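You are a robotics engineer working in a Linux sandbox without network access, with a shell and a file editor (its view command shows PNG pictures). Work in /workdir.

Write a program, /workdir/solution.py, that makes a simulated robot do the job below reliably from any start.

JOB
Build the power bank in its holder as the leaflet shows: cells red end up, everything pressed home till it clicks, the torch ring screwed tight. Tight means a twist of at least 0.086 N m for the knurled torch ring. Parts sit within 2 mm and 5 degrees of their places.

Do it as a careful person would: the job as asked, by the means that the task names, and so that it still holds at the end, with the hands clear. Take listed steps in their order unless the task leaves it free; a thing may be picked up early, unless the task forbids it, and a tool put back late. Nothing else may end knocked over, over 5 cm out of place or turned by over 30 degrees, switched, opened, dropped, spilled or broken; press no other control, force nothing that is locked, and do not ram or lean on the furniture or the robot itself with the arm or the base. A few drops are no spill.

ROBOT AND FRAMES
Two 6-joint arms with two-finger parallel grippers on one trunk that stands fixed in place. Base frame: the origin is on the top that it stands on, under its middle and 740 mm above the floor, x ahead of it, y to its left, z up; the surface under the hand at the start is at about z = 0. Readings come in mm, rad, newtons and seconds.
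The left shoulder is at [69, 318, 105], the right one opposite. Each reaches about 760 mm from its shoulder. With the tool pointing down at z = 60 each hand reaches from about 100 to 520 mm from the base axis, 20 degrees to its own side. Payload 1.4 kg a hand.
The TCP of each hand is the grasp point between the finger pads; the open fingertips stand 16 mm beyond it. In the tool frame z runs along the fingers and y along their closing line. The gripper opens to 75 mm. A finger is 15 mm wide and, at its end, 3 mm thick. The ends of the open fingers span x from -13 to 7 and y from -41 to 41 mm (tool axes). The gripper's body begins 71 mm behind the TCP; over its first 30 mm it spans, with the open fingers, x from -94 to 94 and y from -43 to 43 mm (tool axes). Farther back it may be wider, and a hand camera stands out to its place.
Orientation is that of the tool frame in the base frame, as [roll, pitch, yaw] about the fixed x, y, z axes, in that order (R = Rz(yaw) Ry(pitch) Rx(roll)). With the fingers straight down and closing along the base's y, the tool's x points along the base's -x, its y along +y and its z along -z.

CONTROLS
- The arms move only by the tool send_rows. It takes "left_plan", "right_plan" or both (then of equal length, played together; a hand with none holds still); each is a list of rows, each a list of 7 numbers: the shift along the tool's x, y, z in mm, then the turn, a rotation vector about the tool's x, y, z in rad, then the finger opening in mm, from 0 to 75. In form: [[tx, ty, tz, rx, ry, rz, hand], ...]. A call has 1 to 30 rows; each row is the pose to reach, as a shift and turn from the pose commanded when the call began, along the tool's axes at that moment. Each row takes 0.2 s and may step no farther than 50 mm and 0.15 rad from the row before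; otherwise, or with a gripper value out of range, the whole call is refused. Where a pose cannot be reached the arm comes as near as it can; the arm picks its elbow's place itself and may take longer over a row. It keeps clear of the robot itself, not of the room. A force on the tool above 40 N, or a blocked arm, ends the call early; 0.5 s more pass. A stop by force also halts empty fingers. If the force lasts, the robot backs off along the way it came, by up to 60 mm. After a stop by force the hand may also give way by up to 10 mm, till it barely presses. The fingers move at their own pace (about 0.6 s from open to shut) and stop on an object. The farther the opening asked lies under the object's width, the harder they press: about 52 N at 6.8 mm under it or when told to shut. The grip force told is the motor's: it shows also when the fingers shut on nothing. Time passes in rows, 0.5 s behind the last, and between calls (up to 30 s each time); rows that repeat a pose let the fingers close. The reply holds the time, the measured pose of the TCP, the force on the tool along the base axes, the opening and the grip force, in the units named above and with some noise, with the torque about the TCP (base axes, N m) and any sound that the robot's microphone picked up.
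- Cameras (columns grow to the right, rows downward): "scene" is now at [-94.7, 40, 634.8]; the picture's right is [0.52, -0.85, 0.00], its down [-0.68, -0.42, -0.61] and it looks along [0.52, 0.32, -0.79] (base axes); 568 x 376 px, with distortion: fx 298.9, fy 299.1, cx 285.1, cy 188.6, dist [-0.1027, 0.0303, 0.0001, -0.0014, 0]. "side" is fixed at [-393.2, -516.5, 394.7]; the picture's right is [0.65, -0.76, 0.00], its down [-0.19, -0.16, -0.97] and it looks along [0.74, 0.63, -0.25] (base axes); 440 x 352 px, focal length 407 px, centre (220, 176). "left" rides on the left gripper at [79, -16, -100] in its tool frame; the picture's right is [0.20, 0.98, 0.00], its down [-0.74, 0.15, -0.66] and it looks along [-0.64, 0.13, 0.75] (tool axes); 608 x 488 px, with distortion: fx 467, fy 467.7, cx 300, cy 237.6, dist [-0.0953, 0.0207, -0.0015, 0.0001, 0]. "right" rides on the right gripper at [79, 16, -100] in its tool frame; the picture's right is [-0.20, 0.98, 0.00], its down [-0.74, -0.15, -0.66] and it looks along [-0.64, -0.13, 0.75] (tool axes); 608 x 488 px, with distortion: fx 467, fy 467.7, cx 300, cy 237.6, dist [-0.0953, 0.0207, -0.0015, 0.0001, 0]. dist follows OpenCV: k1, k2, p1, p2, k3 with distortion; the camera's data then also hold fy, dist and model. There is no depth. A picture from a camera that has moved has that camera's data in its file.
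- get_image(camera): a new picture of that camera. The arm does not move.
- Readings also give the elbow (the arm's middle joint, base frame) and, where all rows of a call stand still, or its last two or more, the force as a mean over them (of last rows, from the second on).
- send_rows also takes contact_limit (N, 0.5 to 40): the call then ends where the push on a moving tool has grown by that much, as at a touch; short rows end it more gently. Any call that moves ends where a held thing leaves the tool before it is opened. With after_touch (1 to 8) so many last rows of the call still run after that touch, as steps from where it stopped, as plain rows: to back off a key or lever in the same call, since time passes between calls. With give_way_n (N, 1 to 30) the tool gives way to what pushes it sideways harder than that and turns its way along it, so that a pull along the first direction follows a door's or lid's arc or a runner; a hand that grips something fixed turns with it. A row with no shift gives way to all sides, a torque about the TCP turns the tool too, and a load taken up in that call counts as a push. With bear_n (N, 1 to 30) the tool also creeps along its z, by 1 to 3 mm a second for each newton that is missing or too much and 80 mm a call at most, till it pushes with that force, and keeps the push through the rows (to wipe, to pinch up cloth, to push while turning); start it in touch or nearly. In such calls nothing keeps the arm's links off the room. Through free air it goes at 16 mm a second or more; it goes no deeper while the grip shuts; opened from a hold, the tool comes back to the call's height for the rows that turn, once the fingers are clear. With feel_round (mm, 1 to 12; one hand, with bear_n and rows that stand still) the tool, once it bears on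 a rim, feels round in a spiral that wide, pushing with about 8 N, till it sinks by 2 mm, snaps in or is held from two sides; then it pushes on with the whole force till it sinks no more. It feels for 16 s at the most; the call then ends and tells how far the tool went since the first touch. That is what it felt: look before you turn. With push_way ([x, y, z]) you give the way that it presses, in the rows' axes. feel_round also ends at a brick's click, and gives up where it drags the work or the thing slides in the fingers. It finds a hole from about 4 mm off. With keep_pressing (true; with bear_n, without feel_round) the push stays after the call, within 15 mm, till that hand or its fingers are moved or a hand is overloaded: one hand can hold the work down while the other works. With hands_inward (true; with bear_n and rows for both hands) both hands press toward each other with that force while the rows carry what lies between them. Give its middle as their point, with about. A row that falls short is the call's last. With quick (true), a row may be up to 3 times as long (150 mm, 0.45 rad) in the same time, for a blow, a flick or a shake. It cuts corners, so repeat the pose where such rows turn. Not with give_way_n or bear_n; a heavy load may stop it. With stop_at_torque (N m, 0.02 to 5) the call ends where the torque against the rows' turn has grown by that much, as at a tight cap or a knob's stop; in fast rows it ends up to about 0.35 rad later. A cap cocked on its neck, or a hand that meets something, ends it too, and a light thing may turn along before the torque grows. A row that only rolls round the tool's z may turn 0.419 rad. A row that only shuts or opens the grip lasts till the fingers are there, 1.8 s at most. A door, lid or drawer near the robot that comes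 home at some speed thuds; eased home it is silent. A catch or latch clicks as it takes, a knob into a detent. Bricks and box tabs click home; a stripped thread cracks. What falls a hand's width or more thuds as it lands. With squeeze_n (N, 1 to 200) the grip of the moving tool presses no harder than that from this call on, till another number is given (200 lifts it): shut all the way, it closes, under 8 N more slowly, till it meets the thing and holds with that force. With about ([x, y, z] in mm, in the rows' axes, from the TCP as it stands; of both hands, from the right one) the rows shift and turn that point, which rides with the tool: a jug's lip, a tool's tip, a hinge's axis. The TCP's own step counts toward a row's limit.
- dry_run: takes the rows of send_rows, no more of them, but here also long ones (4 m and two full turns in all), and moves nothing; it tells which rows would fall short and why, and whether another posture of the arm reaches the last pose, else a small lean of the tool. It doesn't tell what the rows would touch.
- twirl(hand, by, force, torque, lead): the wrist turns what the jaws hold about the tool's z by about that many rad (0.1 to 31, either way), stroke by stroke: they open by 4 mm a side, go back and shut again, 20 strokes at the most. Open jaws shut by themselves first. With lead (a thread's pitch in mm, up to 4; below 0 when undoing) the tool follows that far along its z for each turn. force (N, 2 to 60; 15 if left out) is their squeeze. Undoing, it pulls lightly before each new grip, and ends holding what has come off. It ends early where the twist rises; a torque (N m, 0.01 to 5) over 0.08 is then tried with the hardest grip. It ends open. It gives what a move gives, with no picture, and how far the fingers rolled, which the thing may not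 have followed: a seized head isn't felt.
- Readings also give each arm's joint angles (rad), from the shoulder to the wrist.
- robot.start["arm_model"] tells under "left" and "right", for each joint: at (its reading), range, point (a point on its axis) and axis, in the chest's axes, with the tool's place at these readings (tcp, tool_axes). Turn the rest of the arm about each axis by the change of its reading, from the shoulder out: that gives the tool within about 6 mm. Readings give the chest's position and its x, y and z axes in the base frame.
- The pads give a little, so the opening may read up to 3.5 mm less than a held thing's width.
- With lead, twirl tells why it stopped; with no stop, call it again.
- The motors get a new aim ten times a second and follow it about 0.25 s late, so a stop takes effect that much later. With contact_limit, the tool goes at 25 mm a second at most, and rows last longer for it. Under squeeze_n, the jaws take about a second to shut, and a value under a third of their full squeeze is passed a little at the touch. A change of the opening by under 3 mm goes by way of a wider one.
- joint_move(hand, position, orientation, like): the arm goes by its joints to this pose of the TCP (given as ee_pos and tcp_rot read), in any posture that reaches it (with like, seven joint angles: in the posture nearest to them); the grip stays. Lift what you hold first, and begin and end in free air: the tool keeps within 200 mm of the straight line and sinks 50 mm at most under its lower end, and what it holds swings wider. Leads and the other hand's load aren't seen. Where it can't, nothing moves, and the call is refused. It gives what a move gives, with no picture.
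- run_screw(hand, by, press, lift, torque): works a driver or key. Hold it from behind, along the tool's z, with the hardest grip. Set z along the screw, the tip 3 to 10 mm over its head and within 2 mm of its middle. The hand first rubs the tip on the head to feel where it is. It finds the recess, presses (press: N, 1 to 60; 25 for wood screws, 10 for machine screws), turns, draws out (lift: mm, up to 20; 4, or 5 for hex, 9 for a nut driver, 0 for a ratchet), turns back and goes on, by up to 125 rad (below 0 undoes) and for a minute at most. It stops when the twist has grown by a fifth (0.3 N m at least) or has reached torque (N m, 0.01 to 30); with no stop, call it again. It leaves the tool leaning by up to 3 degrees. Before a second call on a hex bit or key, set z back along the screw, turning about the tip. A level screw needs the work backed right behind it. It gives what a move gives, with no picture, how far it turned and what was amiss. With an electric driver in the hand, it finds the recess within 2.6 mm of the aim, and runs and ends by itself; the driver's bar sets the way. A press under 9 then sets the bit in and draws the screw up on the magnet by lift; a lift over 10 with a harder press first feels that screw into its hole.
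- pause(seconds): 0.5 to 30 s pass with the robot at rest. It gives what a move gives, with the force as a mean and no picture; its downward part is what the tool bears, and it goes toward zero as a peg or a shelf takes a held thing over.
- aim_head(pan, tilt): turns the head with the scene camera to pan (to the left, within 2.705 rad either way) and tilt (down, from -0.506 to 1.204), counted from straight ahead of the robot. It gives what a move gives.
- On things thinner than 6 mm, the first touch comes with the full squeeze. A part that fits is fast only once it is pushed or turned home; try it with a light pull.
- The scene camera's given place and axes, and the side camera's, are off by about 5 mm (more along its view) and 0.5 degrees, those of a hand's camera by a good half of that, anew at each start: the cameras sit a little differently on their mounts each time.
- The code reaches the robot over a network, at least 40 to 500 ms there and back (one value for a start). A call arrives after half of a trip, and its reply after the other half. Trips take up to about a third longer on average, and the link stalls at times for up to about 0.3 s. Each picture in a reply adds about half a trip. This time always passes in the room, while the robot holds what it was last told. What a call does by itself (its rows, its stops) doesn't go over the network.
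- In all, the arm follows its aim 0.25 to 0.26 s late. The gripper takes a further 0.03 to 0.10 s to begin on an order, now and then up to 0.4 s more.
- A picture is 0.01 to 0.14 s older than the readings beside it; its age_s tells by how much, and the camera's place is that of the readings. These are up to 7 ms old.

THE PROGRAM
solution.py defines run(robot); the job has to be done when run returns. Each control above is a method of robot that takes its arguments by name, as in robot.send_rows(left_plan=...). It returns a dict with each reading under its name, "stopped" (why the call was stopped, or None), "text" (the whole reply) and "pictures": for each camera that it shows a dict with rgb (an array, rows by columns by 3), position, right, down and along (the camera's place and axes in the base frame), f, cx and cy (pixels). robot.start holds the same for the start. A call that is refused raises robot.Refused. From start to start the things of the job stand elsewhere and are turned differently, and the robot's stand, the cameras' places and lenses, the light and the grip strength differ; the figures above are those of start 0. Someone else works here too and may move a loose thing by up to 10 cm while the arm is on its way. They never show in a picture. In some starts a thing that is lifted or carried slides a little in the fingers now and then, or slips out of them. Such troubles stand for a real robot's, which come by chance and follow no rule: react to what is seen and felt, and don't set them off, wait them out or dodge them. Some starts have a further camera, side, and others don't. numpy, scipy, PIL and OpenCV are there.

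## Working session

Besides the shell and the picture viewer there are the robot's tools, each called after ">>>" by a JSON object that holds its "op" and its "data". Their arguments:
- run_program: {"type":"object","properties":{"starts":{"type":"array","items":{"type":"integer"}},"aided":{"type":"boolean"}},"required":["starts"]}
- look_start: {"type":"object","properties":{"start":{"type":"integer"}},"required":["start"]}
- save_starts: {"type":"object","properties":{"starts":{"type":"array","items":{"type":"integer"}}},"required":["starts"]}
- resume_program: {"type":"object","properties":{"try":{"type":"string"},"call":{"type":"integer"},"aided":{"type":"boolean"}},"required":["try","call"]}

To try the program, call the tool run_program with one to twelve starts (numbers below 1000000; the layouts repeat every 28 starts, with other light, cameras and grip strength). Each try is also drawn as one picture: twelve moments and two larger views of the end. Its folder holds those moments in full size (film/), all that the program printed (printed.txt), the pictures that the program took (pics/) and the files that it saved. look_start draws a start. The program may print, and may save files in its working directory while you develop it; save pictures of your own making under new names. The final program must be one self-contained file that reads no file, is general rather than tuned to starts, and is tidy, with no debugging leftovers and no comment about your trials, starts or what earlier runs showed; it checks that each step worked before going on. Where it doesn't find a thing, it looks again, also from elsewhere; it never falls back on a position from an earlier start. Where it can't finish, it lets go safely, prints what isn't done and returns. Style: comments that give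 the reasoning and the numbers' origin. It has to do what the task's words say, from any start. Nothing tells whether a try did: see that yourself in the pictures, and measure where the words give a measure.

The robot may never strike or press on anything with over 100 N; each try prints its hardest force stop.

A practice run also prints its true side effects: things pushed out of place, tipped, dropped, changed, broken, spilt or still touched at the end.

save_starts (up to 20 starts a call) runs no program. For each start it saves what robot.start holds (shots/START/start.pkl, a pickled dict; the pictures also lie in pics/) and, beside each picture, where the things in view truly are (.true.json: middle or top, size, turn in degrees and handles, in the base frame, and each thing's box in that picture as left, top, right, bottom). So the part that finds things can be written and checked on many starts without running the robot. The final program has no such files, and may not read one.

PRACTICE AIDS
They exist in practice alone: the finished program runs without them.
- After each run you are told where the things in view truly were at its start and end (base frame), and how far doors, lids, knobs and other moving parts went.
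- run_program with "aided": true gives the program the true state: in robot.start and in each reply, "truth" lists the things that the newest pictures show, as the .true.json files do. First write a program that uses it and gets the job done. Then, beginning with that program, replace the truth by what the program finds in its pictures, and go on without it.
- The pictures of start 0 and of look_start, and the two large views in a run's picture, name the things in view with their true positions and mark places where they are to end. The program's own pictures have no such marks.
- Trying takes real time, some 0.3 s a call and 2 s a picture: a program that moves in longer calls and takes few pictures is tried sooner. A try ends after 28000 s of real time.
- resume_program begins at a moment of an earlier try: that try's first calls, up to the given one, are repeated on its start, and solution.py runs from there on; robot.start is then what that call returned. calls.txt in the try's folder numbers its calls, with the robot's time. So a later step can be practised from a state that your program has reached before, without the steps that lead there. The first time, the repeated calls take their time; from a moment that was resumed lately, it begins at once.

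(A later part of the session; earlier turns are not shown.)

```bash
cd /workdir && cat src/60_plan.py
```

```text
# ----------------------------------------------------------------------------
# Picking things up.
# ----------------------------------------------------------------------------
# A way to take a thing. The tool's pose hold counts from the thing's frame turned by yaw, which is to end at goal.
# So does slab, the frame of what the pads press on, across its y axis; that is width thick.
Grip = collections.namedtuple("Grip", "cost arm yaw hold slab width opening goal")
# What can be gripped crosswise if a thing lies too far off to be taken by its sides: the sleeve's end walls,
# the board's sockets and the cover's neck. Their place along the thing, their width, and the fingertips' height.
HANDLES = {SLEEVE: (57, 2, 66), BOARD: (40, 9, 7.5), COVER: (0, 26, 11.5)}


def hold_at(along, height, pitch=0.0):
    """The tool's pose with its fingertips there, closing across the x axis and pitched about the closing line."""
    return shift(along, 0, height) @ turn(1, -pitch) @ DOWN @ shift(z=-TIP[2, 3])


def holds(thing, steep):
    """The holds on a thing, each with a cost: best in the middle and upright. Steep ones reach farther out or farther in,
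    but the camera then cannot guide the thing into its place."""
    kind = thing.kind
    tip = 0.3 if kind.tip < 0 and thing.pose[2, 3] < 7 else kind.tip  # a thin plate that lies flat on the table
    pitches = (0, 10, -10, 20) + (-20, 30, -30, 38, -40, 46) * (steep or kind is LYING_CELL)
    alongs = (0,) if kind.round else (0, -15, 15) + (-28, 28) * steep
    rolls = (0, -10, 10, -18, 18) if kind is SLEEVE else (0,)  # the tall sleeve rights itself between the pads
    ways = [(turn(2, side * DEG), kind.size[1], tip, along, roll, 0) for side in range(0, kind.period, 180) for along in alongs for roll in rolls]
    if steep and kind in HANDLES:
        x, width, tip = HANDLES[kind]
        ways += [(flat(x, 0, 0, side * DEG), width, tip, 0, 0, 5) for side in (-90, 90)]
    for (slab, width, tip, along, roll, cost), pitch in itertools.product(ways, pitches):
        middle, lowest = shift(z=(tip + kind.size[2]) / 2), apply(hold_at(0, 0, pitch * DEG), FINGER)[:, 2].min()
        hold = slab @ middle @ turn(0, roll * DEG) @ inv(middle) @ hold_at(along, tip - lowest, pitch * DEG)
        if Bench.clearance(apply(hold, BODY), [(np.eye(4), kind.size)]) > 6:
            yield cost + abs(pitch) / 7 + abs(along) / 10 + abs(roll) / 5, hold, slab, width


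def crowding(T):
    """A cost for the hand coming within 70 mm of the robot, where more and more poses are refused."""
    return max(0.0, 70 - Bench.clearance(apply(T, BODY), ROBOT)) ** 2 / 400


def strain(arm, T):
    """A cost for working at this tool pose and just above it, which grows as a joint nears its end."""
    room = min(arm.room(T), arm.room(shift(z=15) @ T))
    if room < 0.05 or arm.room(shift(*8 * arm.outward(T)[0]) @ shift(z=15) @ T) < 0 or apply(T, BODY)[:, 2].min() < 8:
        return np.inf
    return 12 * max(0.0, 0.25 - room) + crowding(T)


class Handler(Bench):
    def grips(self, thing, goals, steep=False, ignored=None):
        """The ways to take a thing and bring it to one of the goals, the best first."""
        kind, found = thing.kind, []
        boxes = [box for box in self.obstacles(thing, ignored) if self.clearance([thing.pose[:3, 3]], [box]) < 220]
        loose = [other.box for other in self.things if other not in (thing, ignored) and other.kind is not RACK]
        top = kind.corners[kind.corners[:, 2] > 0] * (0.8, 0.6, 1)
        if min(self.clearance(apply(thing.pose @ shift(z=z), top), loose) for z in (2, 6)) < 0:
            return []  # something lies on it
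        for arm, (cost, hold, slab, width) in itertools.product(self.arms, holds(thing, steep)):
            openings = (width + 22,) if kind is SLEEVE else (width + 16, width + 9)
            starts = [(yaw, strain(arm, thing.pose @ turn(2, yaw) @ hold)) for yaw in np.arange(0, 360, kind.period) * DEG]
            ends = [strain(arm, goal @ hold) for goal in goals] if min(effort for _, effort in starts) < np.inf else []
            for yaw, effort in starts:
                T = thing.pose @ turn(2, yaw) @ hold
                effort += cost + min(ends, default=np.inf) + (arm is not self.busy) + 2 * (arm is not self.arms[0])
                for narrow, opening in enumerate(openings if effort < np.inf else ()):
                    gap = self.clearance(apply(T, np.vstack([finger_points(opening), BODY])), boxes)
                    if gap > 1.5:
                        total = effort + 3 * narrow + 0.1 * max(0, 11 - gap) ** 2 + 0.2 * abs(arm.joints(T)[5])
                        found.append(Grip(total, arm, yaw, hold, slab, width, opening, goals[np.argmin(ends)]))
                    if gap > 11:
                        break
        return sorted(found, key=lambda grip: grip.cost)

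    def choose(self, thing, grips):
        """The first of the grips at which the robot is not in its own way."""
        for grip in grips[:20]:
            self.use(grip.arm)
            T = thing.pose @ turn(2, grip.yaw) @ grip.hold
            near = [shift(*offset) @ T for offset in ((0, 0, 20), (4, 0, 0), (0, 4, 0), (-4, 0, 0), (0, -4, 0))]
            if grip.arm.can_reach([grip.arm.joints(U) for U in near if grip.arm.room(U) > 0.02], grip.opening, self.ceiling):
                return grip
        return None

    def look_over(self, arm, box, yaw):
        """A picture that shows the top of a box clear of the fingers, from near by and if it can be with the hand turned by yaw."""
        (pose, size), lens, hand = box, self.lenses[arm], np.vstack([finger_points(OPEN), BODY])
        points = apply(pose, [(x * (size[0] / 2 + 4), y * (size[1] / 2 + 4), size[2]) for x, y in around(1)])
        way, height, views = arm.outward(pose)[0], max(self.ceiling + 2, points[0, 2] + 28), []
        yaws = [yaw, *np.arctan2(way[1], way[0]) + np.array([0, -60, 60, -110, 110]) * DEG]
        for turned, back, aside in itertools.product(yaws, (0, 20, 40, 65, 95, 130), (0, -45, 45, -90, 90)):
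            q = arm.aloft(arm.leaning(flat(*pose[:2, 3], 0, turned) @ shift(-back, aside) @ hold_at(0, height)), self.ceiling, hand)
            T = arm.model.tool(q)
            shown = lens.sees(lens.project(apply(inv(T @ arm.model.mount), points)), 25).mean()
            if self.clearance(apply(T, BODY), self.fixtures()) > 5:
                views.append((crowding(T) + np.hypot(back, aside) / 40 + 2 * abs(wrap(turned - yaw)) - 20 * shown, q))
        for _, q in sorted(views, key=lambda view: view[0])[:12]:
            picture = self.visit(arm, q)
            if picture:
                return picture
        raise Trouble("the robot itself is in the way")

    def inspect(self, thing, arm, yaw):
        """Looks at a thing from near by, as it may have been moved. Tells whether it is still there."""
        picture = self.look_over(arm, thing.box, yaw)
        before = thing.pose  #D
        there = thing in self.note(picture, thing)
        keep(arm, picture, thing.kind.name, fit=inv(picture.pose) @ thing.pose)  #D
        log(" inspect", there, vec(thing.pose), "moved", (thing.pose - before)[:3, 3], "things", len(self.things))  #D
        if not there and thing in self.seen:
            self.seen.remove(thing)
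        return there

    def pick(self, thing, grip):
        arm, kind = grip.arm, thing.kind
        log(" grip", round(grip.cost, 1), arm.hand, vec(grip.hold @ shift(z=16.6) @ DOWN), grip.opening, "q", arm.joints(thing.pose @ turn(2, grip.yaw) @ grip.hold) / DEG)  #D
        pose = thing.pose @ turn(2, grip.yaw)
        over = max(14, kind.size[2] - (grip.hold @ TIP)[2, 3] + 8)
        self.travel(arm, arm.leaning(shift(z=over) @ pose @ grip.hold), grip.opening)
        picture = arm.look()
        fit = best_fit(picture, kind.edges, inv(picture.pose) @ pose, leeway(kind), (4, 8, 20), kind.offsets)
        keep(arm, picture, kind.name, fit=fit.pose)  #D
        log(" close", round(fit.share, 2), fit.count, vec(inv(pose) @ picture.pose @ fit.pose))  #D
        if fit.share < 0.45:
            raise Trouble(f"the {kind.name} is not where it was")
        pose = picture.pose @ fit.pose
        if kind is REFLECTOR and pose[2, 3] < 20:
            pose = self.feel_table(arm, picture, pose, grip.hold)
        thing.pose, thing.weight, goal = pose, 0.0, pose @ grip.hold
        arm.follow([arm.leaning(shift(z=z) @ goal) for z in np.arange(over - 3, 15, -20)] + [arm.joints(goal)], 0.22)
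        for _ in range(3):
            arm.line_up(TIP, goal @ TIP, 1.5, 2 * DEG)
            if abs((arm.pose - goal)[2, 3]) < 0.9:
                break
            arm.lower(TIP, goal @ TIP)
        hold = inv(pose) @ arm.pose
        log(" at", vec(inv(grip.hold) @ hold))  #D
        arm.grip(0, squeeze_n=200)
        if not -4.5 < arm.width - grip.width < 1.5:
            arm.grip(grip.opening)
            raise Trouble(f"the fingers missed the {kind.name}")
        # The pads centre the thing and turn it square to them.
        hold = inv(grip.slab) @ hold
        along, _, height = apply(hold, (0, 0, TIP[2, 3]))
        arm.thing, arm.girth = thing, grip.width
        arm.held = inv(grip.slab @ hold_at(along, height, np.arctan2(hold[0, 2], -hold[2, 2])))
        self.seen.remove(thing)
        arm.follow([arm.leaning(shift(z=z) @ arm.pose) for z in (12, 26)], 0.3)
        self.weigh_up(arm)

    @staticmethod
    def feel_table(arm, picture, pose, hold):
        """The camera cannot tell how far off a small mirror is, so the open fingers touch what it stands on.
        Gives its pose, moved along the line of sight to that height."""
        pose = flat(*pose[:3, 3], yaw_of(pose))
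        for z in range(-10, -22, -3):
            goal = shift(z=z) @ pose @ hold
            arm.straight(goal, pace=0.12, free=False)
            if (arm.pose - goal)[2, 3] > 3.5:
                break
        arm.push(0, TIP, 0)
        sight = pose[:3, 3] + (0, 0, REFLECTOR.size[2]) - picture.pose[:3, 3]
        log(" table", z, (arm.pose @ TIP - pose)[2, 3], (arm.pose @ TIP)[2, 3])  #D
        return shift(*sight / sight[2] * (arm.pose @ TIP - pose)[2, 3]) @ pose

    def weigh_up(self, arm):
        """Measures how the thing sits in the fingers: it may slide along the pads, or turn between them."""
        kind, picture = arm.thing.kind, arm.look()
        J = twists(shift(z=-12) @ arm.held)
        prior = spread(3, 0.2, 0.03, 0.1, 0.1, 0.1) if kind is REFLECTOR else J.T @ spread(3, 0.3, 2, 1.5, 2, 0.5) @ J
        guess, slid = inv(arm.model.mount) @ arm.held, [(0, 0, -z) for z in np.arange(10, kind.size[2] - kind.tip, 10)]
        fit = best_fit(picture, kind.held_edges, guess, prior, (4, 14, 30), kind.offsets + slid)
        keep(arm, picture, kind.name, fit=fit.pose)  #D
        log(" held", round(fit.share, 2), fit.count, vec(inv(guess) @ fit.pose), arm.width)  #D
        if fit.share > (0.45 if kind in (SLEEVE, REFLECTOR) else 0.7):
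            arm.held = arm.model.mount @ fit.pose
        blot(picture, apply(inv(arm.model.mount) @ arm.held, kind.corners), 4)
        arm.view = picture

    def free_spots(self, kind):
        """Poses on the bare table near the holder at which such a thing would lie clear of all else, the roomiest first."""
        spots, boxes = [], self.obstacles()
        for x, y in itertools.product(range(-180, 200, 20), range(-280, 300, 20)):
            middle = shift(x, y) @ shift(*self.holder[:2, 3])
            if middle[0, 3] > 130 and self.clearance([middle[:3, 3]], boxes) > kind.size[1] / 2 + 12:
                for yaw in range(0, kind.period, 30):
                    gap = self.clearance(apply(middle @ turn(2, yaw * DEG), kind.corners), boxes)
                    if gap > 12:
                        spots.append((np.hypot(x, y) / 10 - min(gap, 32), middle @ turn(2, yaw * DEG)))
        return [spot for _, spot in sorted(spots, key=lambda pair: pair[0])]

    @staticmethod
    def turnings(kind, poses):
        """These poses in all the turns in which a thing of this kind is the same."""
        return [pose @ turn(2, yaw * DEG) for pose in poses for yaw in range(0, 360, max(30, kind.period))]

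    def put_down(self, arm, spot):
        thing = arm.thing
        self.travel(arm, arm.joints(shift(z=12) @ spot @ inv(arm.held)))
        self.weigh_up(arm)
        arm.straight(shift(z=3) @ spot @ inv(arm.held), pace=0.15, free=False)
        arm.push(2, TIP, 5)
        thing.pose, thing.weight = arm.pose @ arm.held, 0.0
        if tilt_of(spot) > 1:  # a cell that is stood up
            thing = Thing(CELL, flat(*(thing.pose @ TOPPLED)[:2, 3]))
        self.seen.append(thing)
        arm.let_go(22 if thing.kind is CELL else 12)

    def recover(self):
        """After a trouble: notes a thing that fell, gets clear, and puts down what is still held."""
        arm, thing = self.busy, self.busy.thing
        if thing and arm.width < 0.6 * arm.girth - 0.9:
            fell = arm.pose @ arm.held
            thing.pose, thing.weight, arm.thing = flat(*fell[:2, 3], thing.kind.rests[0], yaw_of(fell)), 0.0, None
            self.seen.append(thing)
        arm.follow(arm.way_up(arm.q, self.ceiling, arm.load, False), 0.6, free=False)
        if arm.astray:
            arm.learn_aim(5)
        if arm.thing:
            hand, boxes = np.vstack([finger_points(arm.girth + 12), BODY]), self.obstacles()
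            for spot in self.turnings(thing.kind, self.free_spots(thing.kind)):
                T = spot @ inv(arm.held)
                if strain(arm, T) < 1 and self.clearance(apply(T, hand), boxes) > 8 and arm.can_reach([arm.joints(T)], 0, self.ceiling):
                    return self.put_down(arm, spot)
            raise Trouble(f"there is no room to put the {thing.kind.name} down")

    def take(self, thing, goals, steep=False):
        """Looks at a thing, and picks it up if it is still there and can be brought to one of the goals. Gives the grip."""
        grip = self.choose(thing, self.grips(thing, goals, steep))
        arm = grip.arm if grip else min(self.arms, key=lambda arm: arm.outward(thing.pose)[1])
        way = (thing.pose @ turn(2, grip.yaw) @ grip.hold @ DOWN)[:, 0] if grip else arm.outward(thing.pose)[0]
        if not self.inspect(thing, arm, np.arctan2(way[1], way[0])):
            return None
        grip = self.choose(thing, [other for other in self.grips(thing, goals, steep) if other.arm is arm])
        if grip:
            self.pick(thing, grip)
        return grip

    def shift_aside(self, thing, goals):
        """Carries a thing to a free spot; with goals, to one from which it can be brought to them. Tells whether it is gone."""
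        spots = self.free_spots(thing.kind)
        if goals:
            dearest = 12 if thing.kind is LYING_CELL else 6
            spots = (spot for spot in spots[:150] if any(grip.cost < dearest for grip in self.grips(Thing(thing.kind, spot), goals, ignored=thing)))
        spots = self.turnings(thing.kind, itertools.islice(spots, 5 if thing.kind.round else 20))
        if not self.grips(thing, spots, True):
            return False
        grip = self.take(thing, spots, True)
        if grip:
            self.put_down(grip.arm, grip.goal)
        return bool(grip) or thing not in self.seen

    def rake(self, thing):
        """Draws a low thing that cannot be gripped 60 mm over the table, with the shut fingertips on it. Tells whether it could."""
        arm, kind = min(self.arms, key=lambda arm: arm.outward(thing.pose)[1]), thing.kind
        way, reach = arm.outward(thing.pose)
        top = flat(*apply(thing.pose, (-0.2 * kind.size[0] * np.sign(way @ thing.pose[:3, 0]), 0, kind.size[2])), np.arctan2(way[1], way[0]))
        hand, boxes, plans = np.vstack([finger_points(0), BODY]), self.obstacles(thing), []
        for pitch, yaw, heading in itertools.product(range(-34, 47, 10), (0, -30, 30), np.arange(0, 360, 20) * DEG):
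            T, draw = top @ turn(2, yaw * DEG) @ hold_at(0, 0, pitch * DEG), shift(60 * np.cos(heading), 60 * np.sin(heading))
            cost = strain(arm, T) + strain(arm, draw @ T) + abs(pitch) / 10 + abs(arm.outward(draw @ top)[1] - 300) / 5
            if (cost < np.inf and min(self.clearance(apply(U, hand), boxes) for U in (T, draw @ T)) > 5
                    and self.clearance(apply(draw @ thing.pose, kind.corners), boxes) > 8):
                plans.append((cost, T, draw))
        for _, T, draw in sorted(plans, key=lambda plan: plan[0])[:20] if kind.size[2] < 20 else ():
            self.use(arm)
            if arm.can_reach([arm.joints(U) for U in (shift(z=14) @ T, T, draw @ T)], 0, self.ceiling):
                log(" rake", kind.name, vec(T), draw[:2, 3])  #D
                self.travel(arm, arm.joints(shift(z=14) @ T), 0)
                arm.straight(shift(z=-3) @ T, pace=0.15, free=False, bear=3)
                arm.straight(draw @ shift(z=-3) @ T, pace=0.15, free=False, bear=3)
                thing.pose, thing.weight = draw @ thing.pose, 0.0
                return True
        return False

    def make_way(self, thing, goals):
        """Does something about a thing that cannot be brought to its goal as it lies."""
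        log(" make way", thing.kind.name)  #D
        if self.shift_aside(thing, goals):
            return
        spots = self.turnings(thing.kind, [thing.pose])
        hemmed_in = not self.grips(thing, spots, True)
        for other in sorted(self.things, key=lambda other: apart(other.pose, thing.pose))[1:5] if hemmed_in else ():
            if other.kind is not RACK and self.grips(thing, spots, True, other) and self.shift_aside(other, None):
                return
        if not self.rake(thing):
            raise Trouble(f"the {thing.kind.name} cannot be gripped where it lies")

    def stand_up_cell(self):
        """The hand takes a fallen cell leaning toward its red end, and leans the other way to set it down."""
        boxes, spots = self.obstacles(), []
        for spot in self.free_spots(CELL):
            if len(spots) < 6 and all(apart(spot, other) > 70 for other in spots) and self.clearance([spot[:3, 3] + (0, 0, 30)], boxes) > 30:
                spots.append(spot)
        grip = self.fetch(LYING_CELL, [spot @ inv(TOPPLED) for spot in self.turnings(CELL, spots)])
        self.put_down(grip.arm, grip.goal)

    def fetch(self, kind, goals):
        """Takes up a thing of this kind so that it can be brought to one of the goals. Gives the grip."""
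        def cost(thing):
            return min([grip.cost for grip in self.grips(thing, goals)] + [50]) + 5 * thing.tries + apart(thing.pose, self.holder) / 200

        near = self.holder
        for _ in range(7):
            self.search(kind, near)
            if kind is CELL and self.known(LYING_CELL):
                self.stand_up_cell()
            if not self.known(kind):
                raise Trouble(f"no {kind.name} was found")
            thing = min(self.known(kind), key=cost)
            near, thing.tries = thing.pose, thing.tries + 1
            grip = self.take(thing, goals)
            if grip:
                return grip
            if thing in self.seen:
                self.make_way(thing, goals)
        raise Trouble(f"the {kind.name} could not be picked up")
```

```bash
cd /workdir && cat src/70_job.py dev/base.py dev/full.py dev/top.py t16.py ed.py
```

```text
# ----------------------------------------------------------------------------
# The job.
# ----------------------------------------------------------------------------
# A step of the leaflet. Heights are those of the part's underside over the table: where it is stopped if it misses
# (entries), how much deeper it can go while held, and where it ends. It still goes in from play mm off.
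# force makes it click; 0 if it only lies there.
# Last come where the fingertips can press on it: their places along it, its height there and their opening.
Step = collections.namedtuple("Step", "kind entries depth seat play force spots top opening")
STEPS = (Step(BLUE_PLATE, (20.8,), 0, 11, 1.4, 0, (10.5, -31.5, 31.5), 2, 0),
         Step(GREY_SPACER, (18.2,), 4, 13, 1, 12, (10.5, -31.5, 31.5), 10, 0),
         *[Step(CELL, (23,), 3, 13, 1.2, 16, (0, 0), 64, 0)] * CELL.count,
         Step(ORANGE_SPACER, (77.5,), 3.5, 70.5, 1.2, 14, (10.5, -31.5, 31.5), 10, 16),
         Step(RED_PLATE, (85.5,), 2.7, 80.5, 1, 0, (10.5, -31.5, 31.5), 2, 16),
         Step(BOARD, (85.5,), 2.5, 83, 1, 14, (10.5, -10.5), 6, 0),
         Step(SLEEVE, (80.5, 18.2), 4, 13.5, 1, 14, (), 80, 0),
         Step(COVER, (92,), 3.5, 88, 0.8, 16, (0, 0), 18, 20),
         Step(REFLECTOR, (106,), 4, 98, 0.7, 0, (0, 0), 10, 10),
         Step(RING, (106.5,), 3.3, 103.7, 0.6, 0, (), 12, 0))
RING_HOME = 99  # the ring's height when it is screwed down, three turns after its thread takes
TIGHT = 0.086  # N m


class Job(Handler):
    def places(self, step):
        """Where a step's part belongs, in the holder's frame, in each way that the hand may face."""
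        if step.kind is CELL:
            # Row by row, away from the camera first, so that no cell hides the next one's foot.
            free = [at for at in GRID if all(apart(shift(*at), thing.pose) > 9 for thing in self.built if thing.kind is CELL)]
            return [flat(*min(free, key=lambda at: (at[1], -way * at[0])), step.seat, yaw) for way, yaw in ((1, 0), (-1, np.pi))]
        place = shift(z=step.seat)
        if step.kind in (RED_PLATE, BOARD):  # they go on the pins of the orange spacer, which sways with the cells
            spacer = next(thing.pose for thing in self.built if thing.kind is ORANGE_SPACER)
            place = flat(*spacer[:2, 3], step.seat, yaw_of(spacer))
        return self.turnings(step.kind, [place])

    def look_past(self, arm):
        """Measures both the work and the held thing in one picture."""
        self.weigh_up(arm)
        self.fix(arm, arm.view)

    def peek(self, arm, goal):
        """A large part hides the work under it. So the hand first stops aside, where edges that run both ways show."""
        over = shift(z=max(14, self.stack + 9 - goal[2, 3])) @ goal

        def shown(offset):
            camera = inv(self.holder) @ over @ shift(*offset) @ inv(arm.held) @ arm.model.mount
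            edges = self.work_edges(camera[:3, 3])
            edges = edges[arm.view.sees(arm.view.project(apply(inv(camera), edges[:, :3])), 8)]
            return min(24, *(edges[:, 6:8] ** 2).sum(0)) - np.hypot(*offset) / 25

        for offset in sorted(itertools.product((0, -25, -50, -75), (0, -45, 45, -65, 65, -85, 85)), key=shown, reverse=True):
            T = over @ shift(*offset) @ inv(arm.held)
            if arm.room(T) > -0.1 and arm.travel(arm.aloft(arm.leaning(T), over[2, 3], arm.load), self.ceiling):
                self.look_past(arm)
                break
        arm.follow([arm.aloft(arm.leaning(over @ inv(arm.held)), over[2, 3], arm.load)], 0.6)

    def enter(self, arm, step, goal):
        """Brings the held part over goal and lowers it by the step's depth. Each miss tells where the opening is not;
        the next aim is where it then most likely is. The camera is least sure along x, its line of sight."""
        kind, depth, offsets = step.kind, step.depth, np.array(around(0.3, 10))
        odds = (1 + ((offsets / (1.7, 1.3)) ** 2).sum(1)) ** -2.5

        def takes(offset):
            return np.exp(-((offsets - offset) ** 2).sum(1) / (2 * step.play ** 2))

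        for _ in range(12):
            aim = goal @ shift(*max(offsets, key=lambda offset: odds @ takes(offset)))
            for _ in range(3):
                arm.follow([arm.above(aim @ inv(arm.held), 5.5)], 0.25)
                self.look_past(arm)
                trimmed = arm.local @ arm.model.tool(arm.q + arm.need(arm.held, aim)[0]) @ arm.held
                if tilt_of(inv(aim) @ trimmed) < 1.2 * DEG and self.sunk(arm, goal) < -1.5:
                    break
                log(" tilted", tilt_of(inv(aim) @ trimmed) / DEG, self.sunk(arm, goal))  #D
            arm.line_up(arm.held, aim, 0.45, (3 if kind.round else 0.35) * DEG)
            arm.lower(arm.held, aim @ shift(z=-depth), free=False)
            if self.sunk(arm, goal) < 0.6 * depth and not arm.clicked:
                arm.push(4, TIP, 1)
            log(" entered", vec(inv(goal) @ arm.pose @ arm.held), arm.clicked)  #D
            if self.sunk(arm, goal) > 0.45 * depth or arm.clicked or not depth:
                return
            log(" MISSED")  #D
            odds *= 1 - 0.8 * takes((inv(goal) @ arm.pose @ arm.held)[:2, 3])
            arm.lower(arm.held, aim @ shift(z=4), free=False)
        raise Trouble(f"the {kind.name} does not go in")

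    @staticmethod
    def sunk(arm, goal):
        return goal[2, 3] - (arm.pose @ arm.held)[2, 3]

    def touch(self, arm, spot, opening=0):
        """Sets the fingertips on a spot, given in the holder's frame. Gives the pose that they were to take."""
        goal = flat(*apply(self.holder, spot), yaw_of(arm.pose @ DOWN)) @ DOWN
        arm.straight(shift(z=goal[2, 3] + 8 - (arm.pose @ TIP)[2, 3]) @ arm.pose, pace=0.3)
        arm.opening = opening
        arm.follow([arm.above(goal @ inv(TIP), 6)], 0.3)
        arm.line_up(TIP, goal, 1.5, 5 * DEG)
        arm.lower(TIP, shift(z=-1.5) @ goal, free=False)
        return goal

    def press(self, arm, step, place, proud):
        """Presses on a part, here and there and each time harder, till it clicks."""
        for count, along in enumerate(step.spots):
            self.touch(arm, apply(place, (along, 0, step.top + proud)), step.opening)
            before = arm.pose @ TIP  #D
            arm.push(max(step.force, 4) * (1 + 0.3 * count), TIP, (arm.pose @ TIP)[2, 3] - step.seat - step.top)
            log(" pressed", (inv(self.holder) @ before)[:3, 3], "to", (inv(self.holder) @ arm.pose @ TIP)[:3, 3], arm.clicked)  #D
            if arm.clicked:
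                break

    def view_work(self, arm, place, size):
        """A picture of a box in the work, with the hand empty."""
        picture = self.look_over(arm, (self.holder @ place, size), yaw_of(arm.pose @ DOWN))
        self.fix(arm, picture)
        return picture

    def locate(self, picture, part):
        """A part's pose in the holder's frame as the picture shows it, or None if it is not there."""
        kind, guess = part.kind, inv(picture.pose) @ self.holder @ part.pose
        edges, prior = (cell_top_edges, spread(5, 5, 0.1, 0.1, 0.1, 1)) if kind is CELL else (kind.edges, spread(2, 2, 3, 3, 3, 2))
        fit = best_fit(picture, edges, guess, prior, (5, 14), ((0, 0, 0), (0, 0, 5)))
        keep(self.busy, picture, kind.name, fit=fit.pose)  #D
        log(" measure", kind.name, round(fit.share, 2), vec(inv(guess) @ fit.pose), truly(self.holder @ part.pose, kind) if kind is not CELL else "")  #D
        return part.pose @ inv(guess) @ fit.pose if fit.share > 0.5 else None

    def sits(self, arm, part):
        """Looks at a part in the work. Tells whether it sits in its place, and gives its pose."""
        seen = self.locate(self.view_work(arm, *part.box), part)
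        return seen is not None and np.linalg.norm((seen - part.pose)[:3, 3]) < 1.8 and tilt_of(seen) < 3 * DEG, seen

    def set_in(self, arm, step, place):
        """Brings the held part into its place, pushes it home if the fingers have room, and lets go.
        Gives how far it then stands proud."""
        kind = step.kind
        goals = [self.holder @ place @ shift(z=entry - step.seat) for entry in step.entries]
        neighbours = [(place - thing.pose)[:2, 3] for thing in self.built if kind is thing.kind and apart(place, thing.pose) < 25]
        if step.entries[0] > 60:
            self.peek(arm, goals[0])
        else:  # a cell comes down 4 mm clear of its neighbours, as the gap between them is only 3 mm
            self.travel(arm, arm.leaning(self.holder @ shift(*sum(neighbours, np.zeros(2)) / 5, 14) @ inv(self.holder) @ goals[0] @ inv(arm.held)))
        arm.clicked = False
        for goal in goals:
            if self.sunk(arm, goal) < -20:
                arm.straight(shift(z=9) @ goal @ inv(arm.held), pace=0.3, free=False)
            self.enter(arm, step, goal)
        if step.force and not any(abs(way[1]) > 10 for way in neighbours):
            for force in (step.force, 1.5 * step.force):
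                arm.push(force, arm.held @ shift(z=kind.tip), -self.sunk(arm, self.holder @ place))
                log(" pushed", force, vec(inv(self.holder @ place) @ arm.pose @ arm.held), arm.clicked)  #D
                if arm.clicked:
                    break
        proud = -self.sunk(arm, self.holder @ place)
        arm.let_go(2.5 if kind is CELL else 12)
        return proud

    def put_in(self, step):
        kind, places = step.kind, self.places(step)
        if kind is ORANGE_SPACER:
            self.right_cells()
        goals = [self.holder @ place @ shift(z=step.entries[0] - step.seat) for place in places]
        grip = self.fetch(kind, goals)
        arm, place = grip.arm, next(place for place, goal in zip(places, goals) if goal is grip.goal)
        for _ in range(3):
            proud = self.set_in(arm, step, place)
            part = Thing(kind, place, merit=0)
            self.built.append(part)
            if step.force and not arm.clicked:
                self.press(arm, step, place, proud)
            if kind is CELL and arm.clicked:
                return  # they are looked at when all are in
            seated, seen = self.sits(arm, part)
            if not seated:
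                self.press(arm, step, place, 8 if seen is None else max(0, seen[2, 3] - step.seat) + 30 * tilt_of(seen))
                seated, seen = self.sits(arm, part)
            if seated or arm.clicked:
                part.merit, part.pose = 1, seen if seated and kind is ORANGE_SPACER else place
                return
            self.built.remove(part)
            if seen is None:
                break
            self.seen.append(Thing(kind, self.holder @ seen))
            self.pick(self.seen[-1], grip._replace(yaw=0))
        raise Trouble(f"the {kind.name} does not sit in its place")

    def right_cells(self):
        """A cell that was brushed leans in its pocket. The fingertips draw its top back, as the spacer takes only 1.5 mm."""
        arm, cells = self.busy, [thing for thing in self.built if thing.kind is CELL]
        for _ in range(4):
            picture = self.view_work(arm, np.eye(4), (102, 39, 77))
            tops = [(cell.pose, self.locate(picture, cell)) for cell in cells]
            leaning = [(place, seen) for place, seen in tops if seen is not None and apart(place, seen) > 1.2]
            for place, seen in sorted(leaning, key=lambda pair: -apart(*pair)):
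                start = self.touch(arm, seen[:3, 3] + (0, 0, 64))
                start[:3, 3] = (arm.pose @ TIP)[:3, 3]
                way, lead = (self.holder @ (place - seen))[:3, 3] * (1, 1, 0), np.zeros(3)
                for _ in range(6):  # the soft wrist gives way, so the aim runs on till the tips have come that far
                    short = way - (arm.pose @ TIP - start)[:3, 3] * (1, 1, 0)
                    log("  drag", way, short)  #D
                    if short @ way < 0.4 * np.linalg.norm(way):
                        break
                    lead += 1.5 * short / np.linalg.norm(short)
                    arm.straight(shift(*short + lead) @ arm.pose, pace=0.1, free=False, bear=5)
                arm.push(1, TIP, 0)
            if not leaning:
                break

    def screw(self, arm, ring):
        """Turns the ring down its thread (1.5 mm a turn) in half turns, with a light squeeze, so that the pads slip
        before anything can strip. Near the end it goes in short steps, as pads that slip for long run off the ring.
        Once it stops, it is twisted with the hardest grip."""
        way = arm.outward(self.holder)[0]

        def hold(angle):
            height = max(RING_HOME, ring.pose[2, 3] - 1.5 * (90 - angle) / 360)
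            return flat(*(self.holder @ ring.pose)[:2, 3], height, np.arctan2(way[1], way[0]) + angle * DEG) @ hold_at(0, RING.tip + 1)

        def arc(start, end):
            return [arm.leaning(inv(arm.local) @ hold(angle)) for angle in np.linspace(start, end, int(abs(end - start) / 8) + 2)[1:]]

        def take_hold():
            picture = arm.look()
            self.fix(arm, picture)
            seen = self.locate(picture, ring)
            if seen is not None:
                ring.pose = shift(*seen[:3, 3])
            arm.line_up(TIP, hold(90) @ TIP, 1, 4 * DEG)
            if abs((arm.pose - hold(90))[2, 3]) > 1.5:
                arm.lower(TIP, hold(90) @ TIP)

        self.travel(arm, arm.leaning(shift(z=18) @ hold(90)), 50)
        arm.straight(hold(90), pace=0.2)
        self.again = take_hold, arc, hold  #D
        stopped = False
        for _ in range(20):
            take_hold()
            if stopped:
                arm.grip(0, squeeze_n=200)
                borne = [arm.twist(4 * TIGHT) for _ in range(3)]
                log("  borne", np.array(borne), vec(inv(hold(90)) @ arm.pose), arm.width)  #D
                if min(borne[1:]) > 2 * TIGHT and arm.width > RING.size[1] - 4:
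                    return arm.grip(50)
                arm.grip(40)
            arm.grip(0, squeeze_n=15)
            stride = 30 if ring.pose[2, 3] < RING_HOME + 2 else 90
            for angle in range(90 - stride, -91, -stride):
                felt = -arm.STIFFNESS[5] * arm.follow(arc(angle + stride, angle), free=False, bear=2)[5]
                log("  turned", angle, round(felt, 2), vec(inv(hold(angle)) @ arm.pose), arm.reply[arm.hand + "_wrist_torque"], arm.width)  #D
                stopped = felt > TIGHT and stride == 30
                if stopped:
                    break
            arm.grip(50)
            arm.follow(arc(angle, 90))
        raise Trouble("the torch ring does not come tight")

    def persist(self, action, *arguments):
        """Does something, and begins anew after a trouble, five times at most."""
        count = len(self.built)
        for left in range(4, -1, -1):
            try:
                if left < 4 and self.busy:
                    self.recover()
                    del self.built[count:]
                return action(*arguments)
            except (Trouble, self.robot.Refused) as trouble:
                log("TROUBLE", trouble, [(f.name, f.lineno) for f in traceback.extract_tb(trouble.__traceback__)])  #D
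                if not left or "was found" in str(trouble) and left < 3:
                    raise

    def work(self):
        steps = list(STEPS)
        try:
            self.persist(self.find_holder)
            self.persist(self.take_stock)
            log(' '.join(f"{t.kind.name[:4]}({t.pose[0,3]:.0f},{t.pose[1,3]:.0f},{t.pose[2,3]:.0f};{yaw_of(t.pose)/DEG:.0f})" for t in self.things))  #D
            pickle.dump((self.holder, [(t.kind.name, t.pose) for t in self.things]), open('things.pkl', 'wb'))  #D
            while steps:
                log("===", steps[0].kind.name, "t", self.busy.reply["clock"], "call", self.robot.n)  #D
                self.persist(self.put_in, steps[0])
                if steps[0].kind is RING:
                    self.persist(self.screw, self.busy, self.built[-1])
                del steps[0]
            print("The power bank is built and the torch ring is tight.")
        except (Trouble, self.robot.Refused) as trouble:
            print(f"Stopped, as {trouble}. Not done:", ", ".join(step.kind.name for step in steps))
        self.withdraw()

    def withdraw(self):
        """Puts down whatever is held, and takes the hand away from the work."""
        for _ in range(3):
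            try:
                if self.busy:
                    self.recover()
                return self.park()
            except (Trouble, self.robot.Refused) as trouble:
                print(f"The hand is not clear yet, as {trouble}.")


def run(robot):
    Job(robot).work()


import pickle,os,time,traceback
cv2.setNumThreads(1)
np.set_printoptions(precision=2,suppress=True,linewidth=250)
LOG=[];VIEWS=[]
def log(*a):
    with open('log.txt','a') as f: print(*a,file=f)
def vec(T): return to_vec(T)*[1,1,1,1/DEG,1/DEG,1/DEG]
class Rec:
    def __init__(s,robot,n0=0): s.r=robot;s.start=robot.start;s.Refused=robot.Refused;s.n=n0
    def __getstate__(s): return {'n':s.n}
    def __setstate__(s,d): s.__dict__.update(d)
    def __getattr__(s,n):
        if n.startswith('__'): raise AttributeError(n)
        def f(**k):
            r=getattr(s.r,n)(**k);s.n+=1
            LOG.append((s.n,n,{a:b for a,b in k.items() if 'plan' not in a},{a:b for a,b in r.items() if a not in('pictures','text')}))
            ex={a:b for a,b in r.items() if not a.startswith(('left_','right_','chest','head','stops so')) and a not in('pictures','text','truth','clock','taken') and 'joints allow' not in a and b}
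            if ex: log('   #',s.n,n,str(ex)[:330])
            return r
        return f
def keep(arm,p,tag,**k):
    if not hasattr(p,'jpg'): p.jpg=cv2.imencode('.jpg',p.rgb[:,:,::-1],[cv2.IMWRITE_JPEG_QUALITY,96,cv2.IMWRITE_JPEG_SAMPLING_FACTOR,cv2.IMWRITE_JPEG_SAMPLING_FACTOR_444])[1]
    VIEWS.append(dict(tag=tag,n=arm.robot.n,jpg=p.jpg,focal=p.focal,centre=p.centre,dist=p.dist,pose=p.pose,clear=cv2.imencode('.png',p.clear.astype(np.uint8))[1],q=arm.q,width=arm.width,hand=arm.hand,mount=arm.model.mount,**k))
def truly(T,kind):
    for l in LOG[::-1]:
        if l[1]=='get_image': return [(t['centre'],t['yaw'],t['tilt']) for t in l[3].get('truth',[]) if {'cover':'top','cell':'lithium'}.get(kind.name,kind.name) in t['name'] and np.linalg.norm(np.array(t['centre'][:2])-T[:2,3])<(14 if kind is CELL else 60)]
def run(robot):
    import sys,types
    m=types.ModuleType('sol');m.__dict__.update(globals());sys.modules['sol']=m
    for v in list(globals().values()):
        if isinstance(v,(type,types.FunctionType)) and v.__module__==__name__: v.__module__='sol'
    t=time.time()
    try: main(Rec(robot))
    except Exception: log(traceback.format_exc());print(traceback.format_exc()[-300:])
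    finally: log('end',len(LOG),'calls',round(time.time()-t),'s, cpu',round(time.process_time()));pickle.dump((LOG,VIEWS),open('log.pkl','wb'))
def main(robot):
    Job(robot).work()
def main(robot):
    global STEPS
    STEPS=STEPS[-4:];Job(robot).work()
from off import *
import sys
def setup(f):
    H,th=pickle.load(open(f,'rb'));b=bench(H,Job);b.seen=[Thing(next(k for k in KINDS if k.name==n),T) for n,T in th]
    if b.arms[1].outward(H)[1]>540: del b.arms[1]
    b.busy=b.arms[0];b.survey=lambda *a:0;b.take_stock();return b
def G(th,g): return f"{g.cost:.0f}{g.arm.hand[0]}"+(f"/p{np.arctan2(g.hold[0,2],-g.hold[2,2])/DEG:.0f}" if g.cost>2 else '')
if __name__=='__main__':
 for f in sys.argv[1:]:
    b=setup(f);o=[];t=time.time()
    for step in STEPS:
        pl=b.places(step);goals=[b.holder@p@shift(z=step.entries[0]-step.seat) for p in pl]
        op=[(th,b.grips(th,goals)) for th in b.known(step.kind)];op.sort(key=lambda p:p[1][0].cost if p[1] else 50)
        if op:
            th,g=op[0]
            if g: o.append(f"{step.kind.name[:3]}:{G(th,g[0])}")
            else:
                sp=b.free_spots(th.kind);sp=list(itertools.islice((s for s in sp[:150] if any(g.cost<6 for g in b.grips(Thing(th.kind,s),goals,ignored=th))),5 if th.kind.round else 20));g=b.grips(th,b.turnings(th.kind,sp),True)
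                o.append(f"{step.kind.name[:3].upper()}({th.pose[0,3]:.0f},{th.pose[1,3]:.0f};{yaw_of(th.pose)/DEG:.0f}) spots {len(sp)} "+(G(th,g[0]) if g else f'NONE rake {b.rake(th)}'))
            b.seen.remove(th)
        else: o.append('MISSING '+step.kind.name)
        b.built.append(Thing(step.kind,pl[0]))
    print(f[-22:-4],vec(b.holder)[:2].round(),round(time.time()-t),' '.join(o))
def sub(f,a,b):
    import glob
    f=glob.glob('/workdir/src/'+f+'*')[0] if f.isdigit() else f
    s=open(f).read();assert s.count(a)==1,(f,a,s.count(a));open(f,'w').write(s.replace(a,b))
def cut(f,a,z,b):
    """replace from a up to (not including) z; z None = end of file"""
    import glob
    f=glob.glob('/workdir/src/'+f+'*')[0] if f.isdigit() else f
    s=open(f).read();assert s.count(a)==1,(f,a,s.count(a));i=s.index(a);j=len(s) if z is None else s.index(z,i+1);open(f,'w').write(s[:i]+b+s[j:])
```

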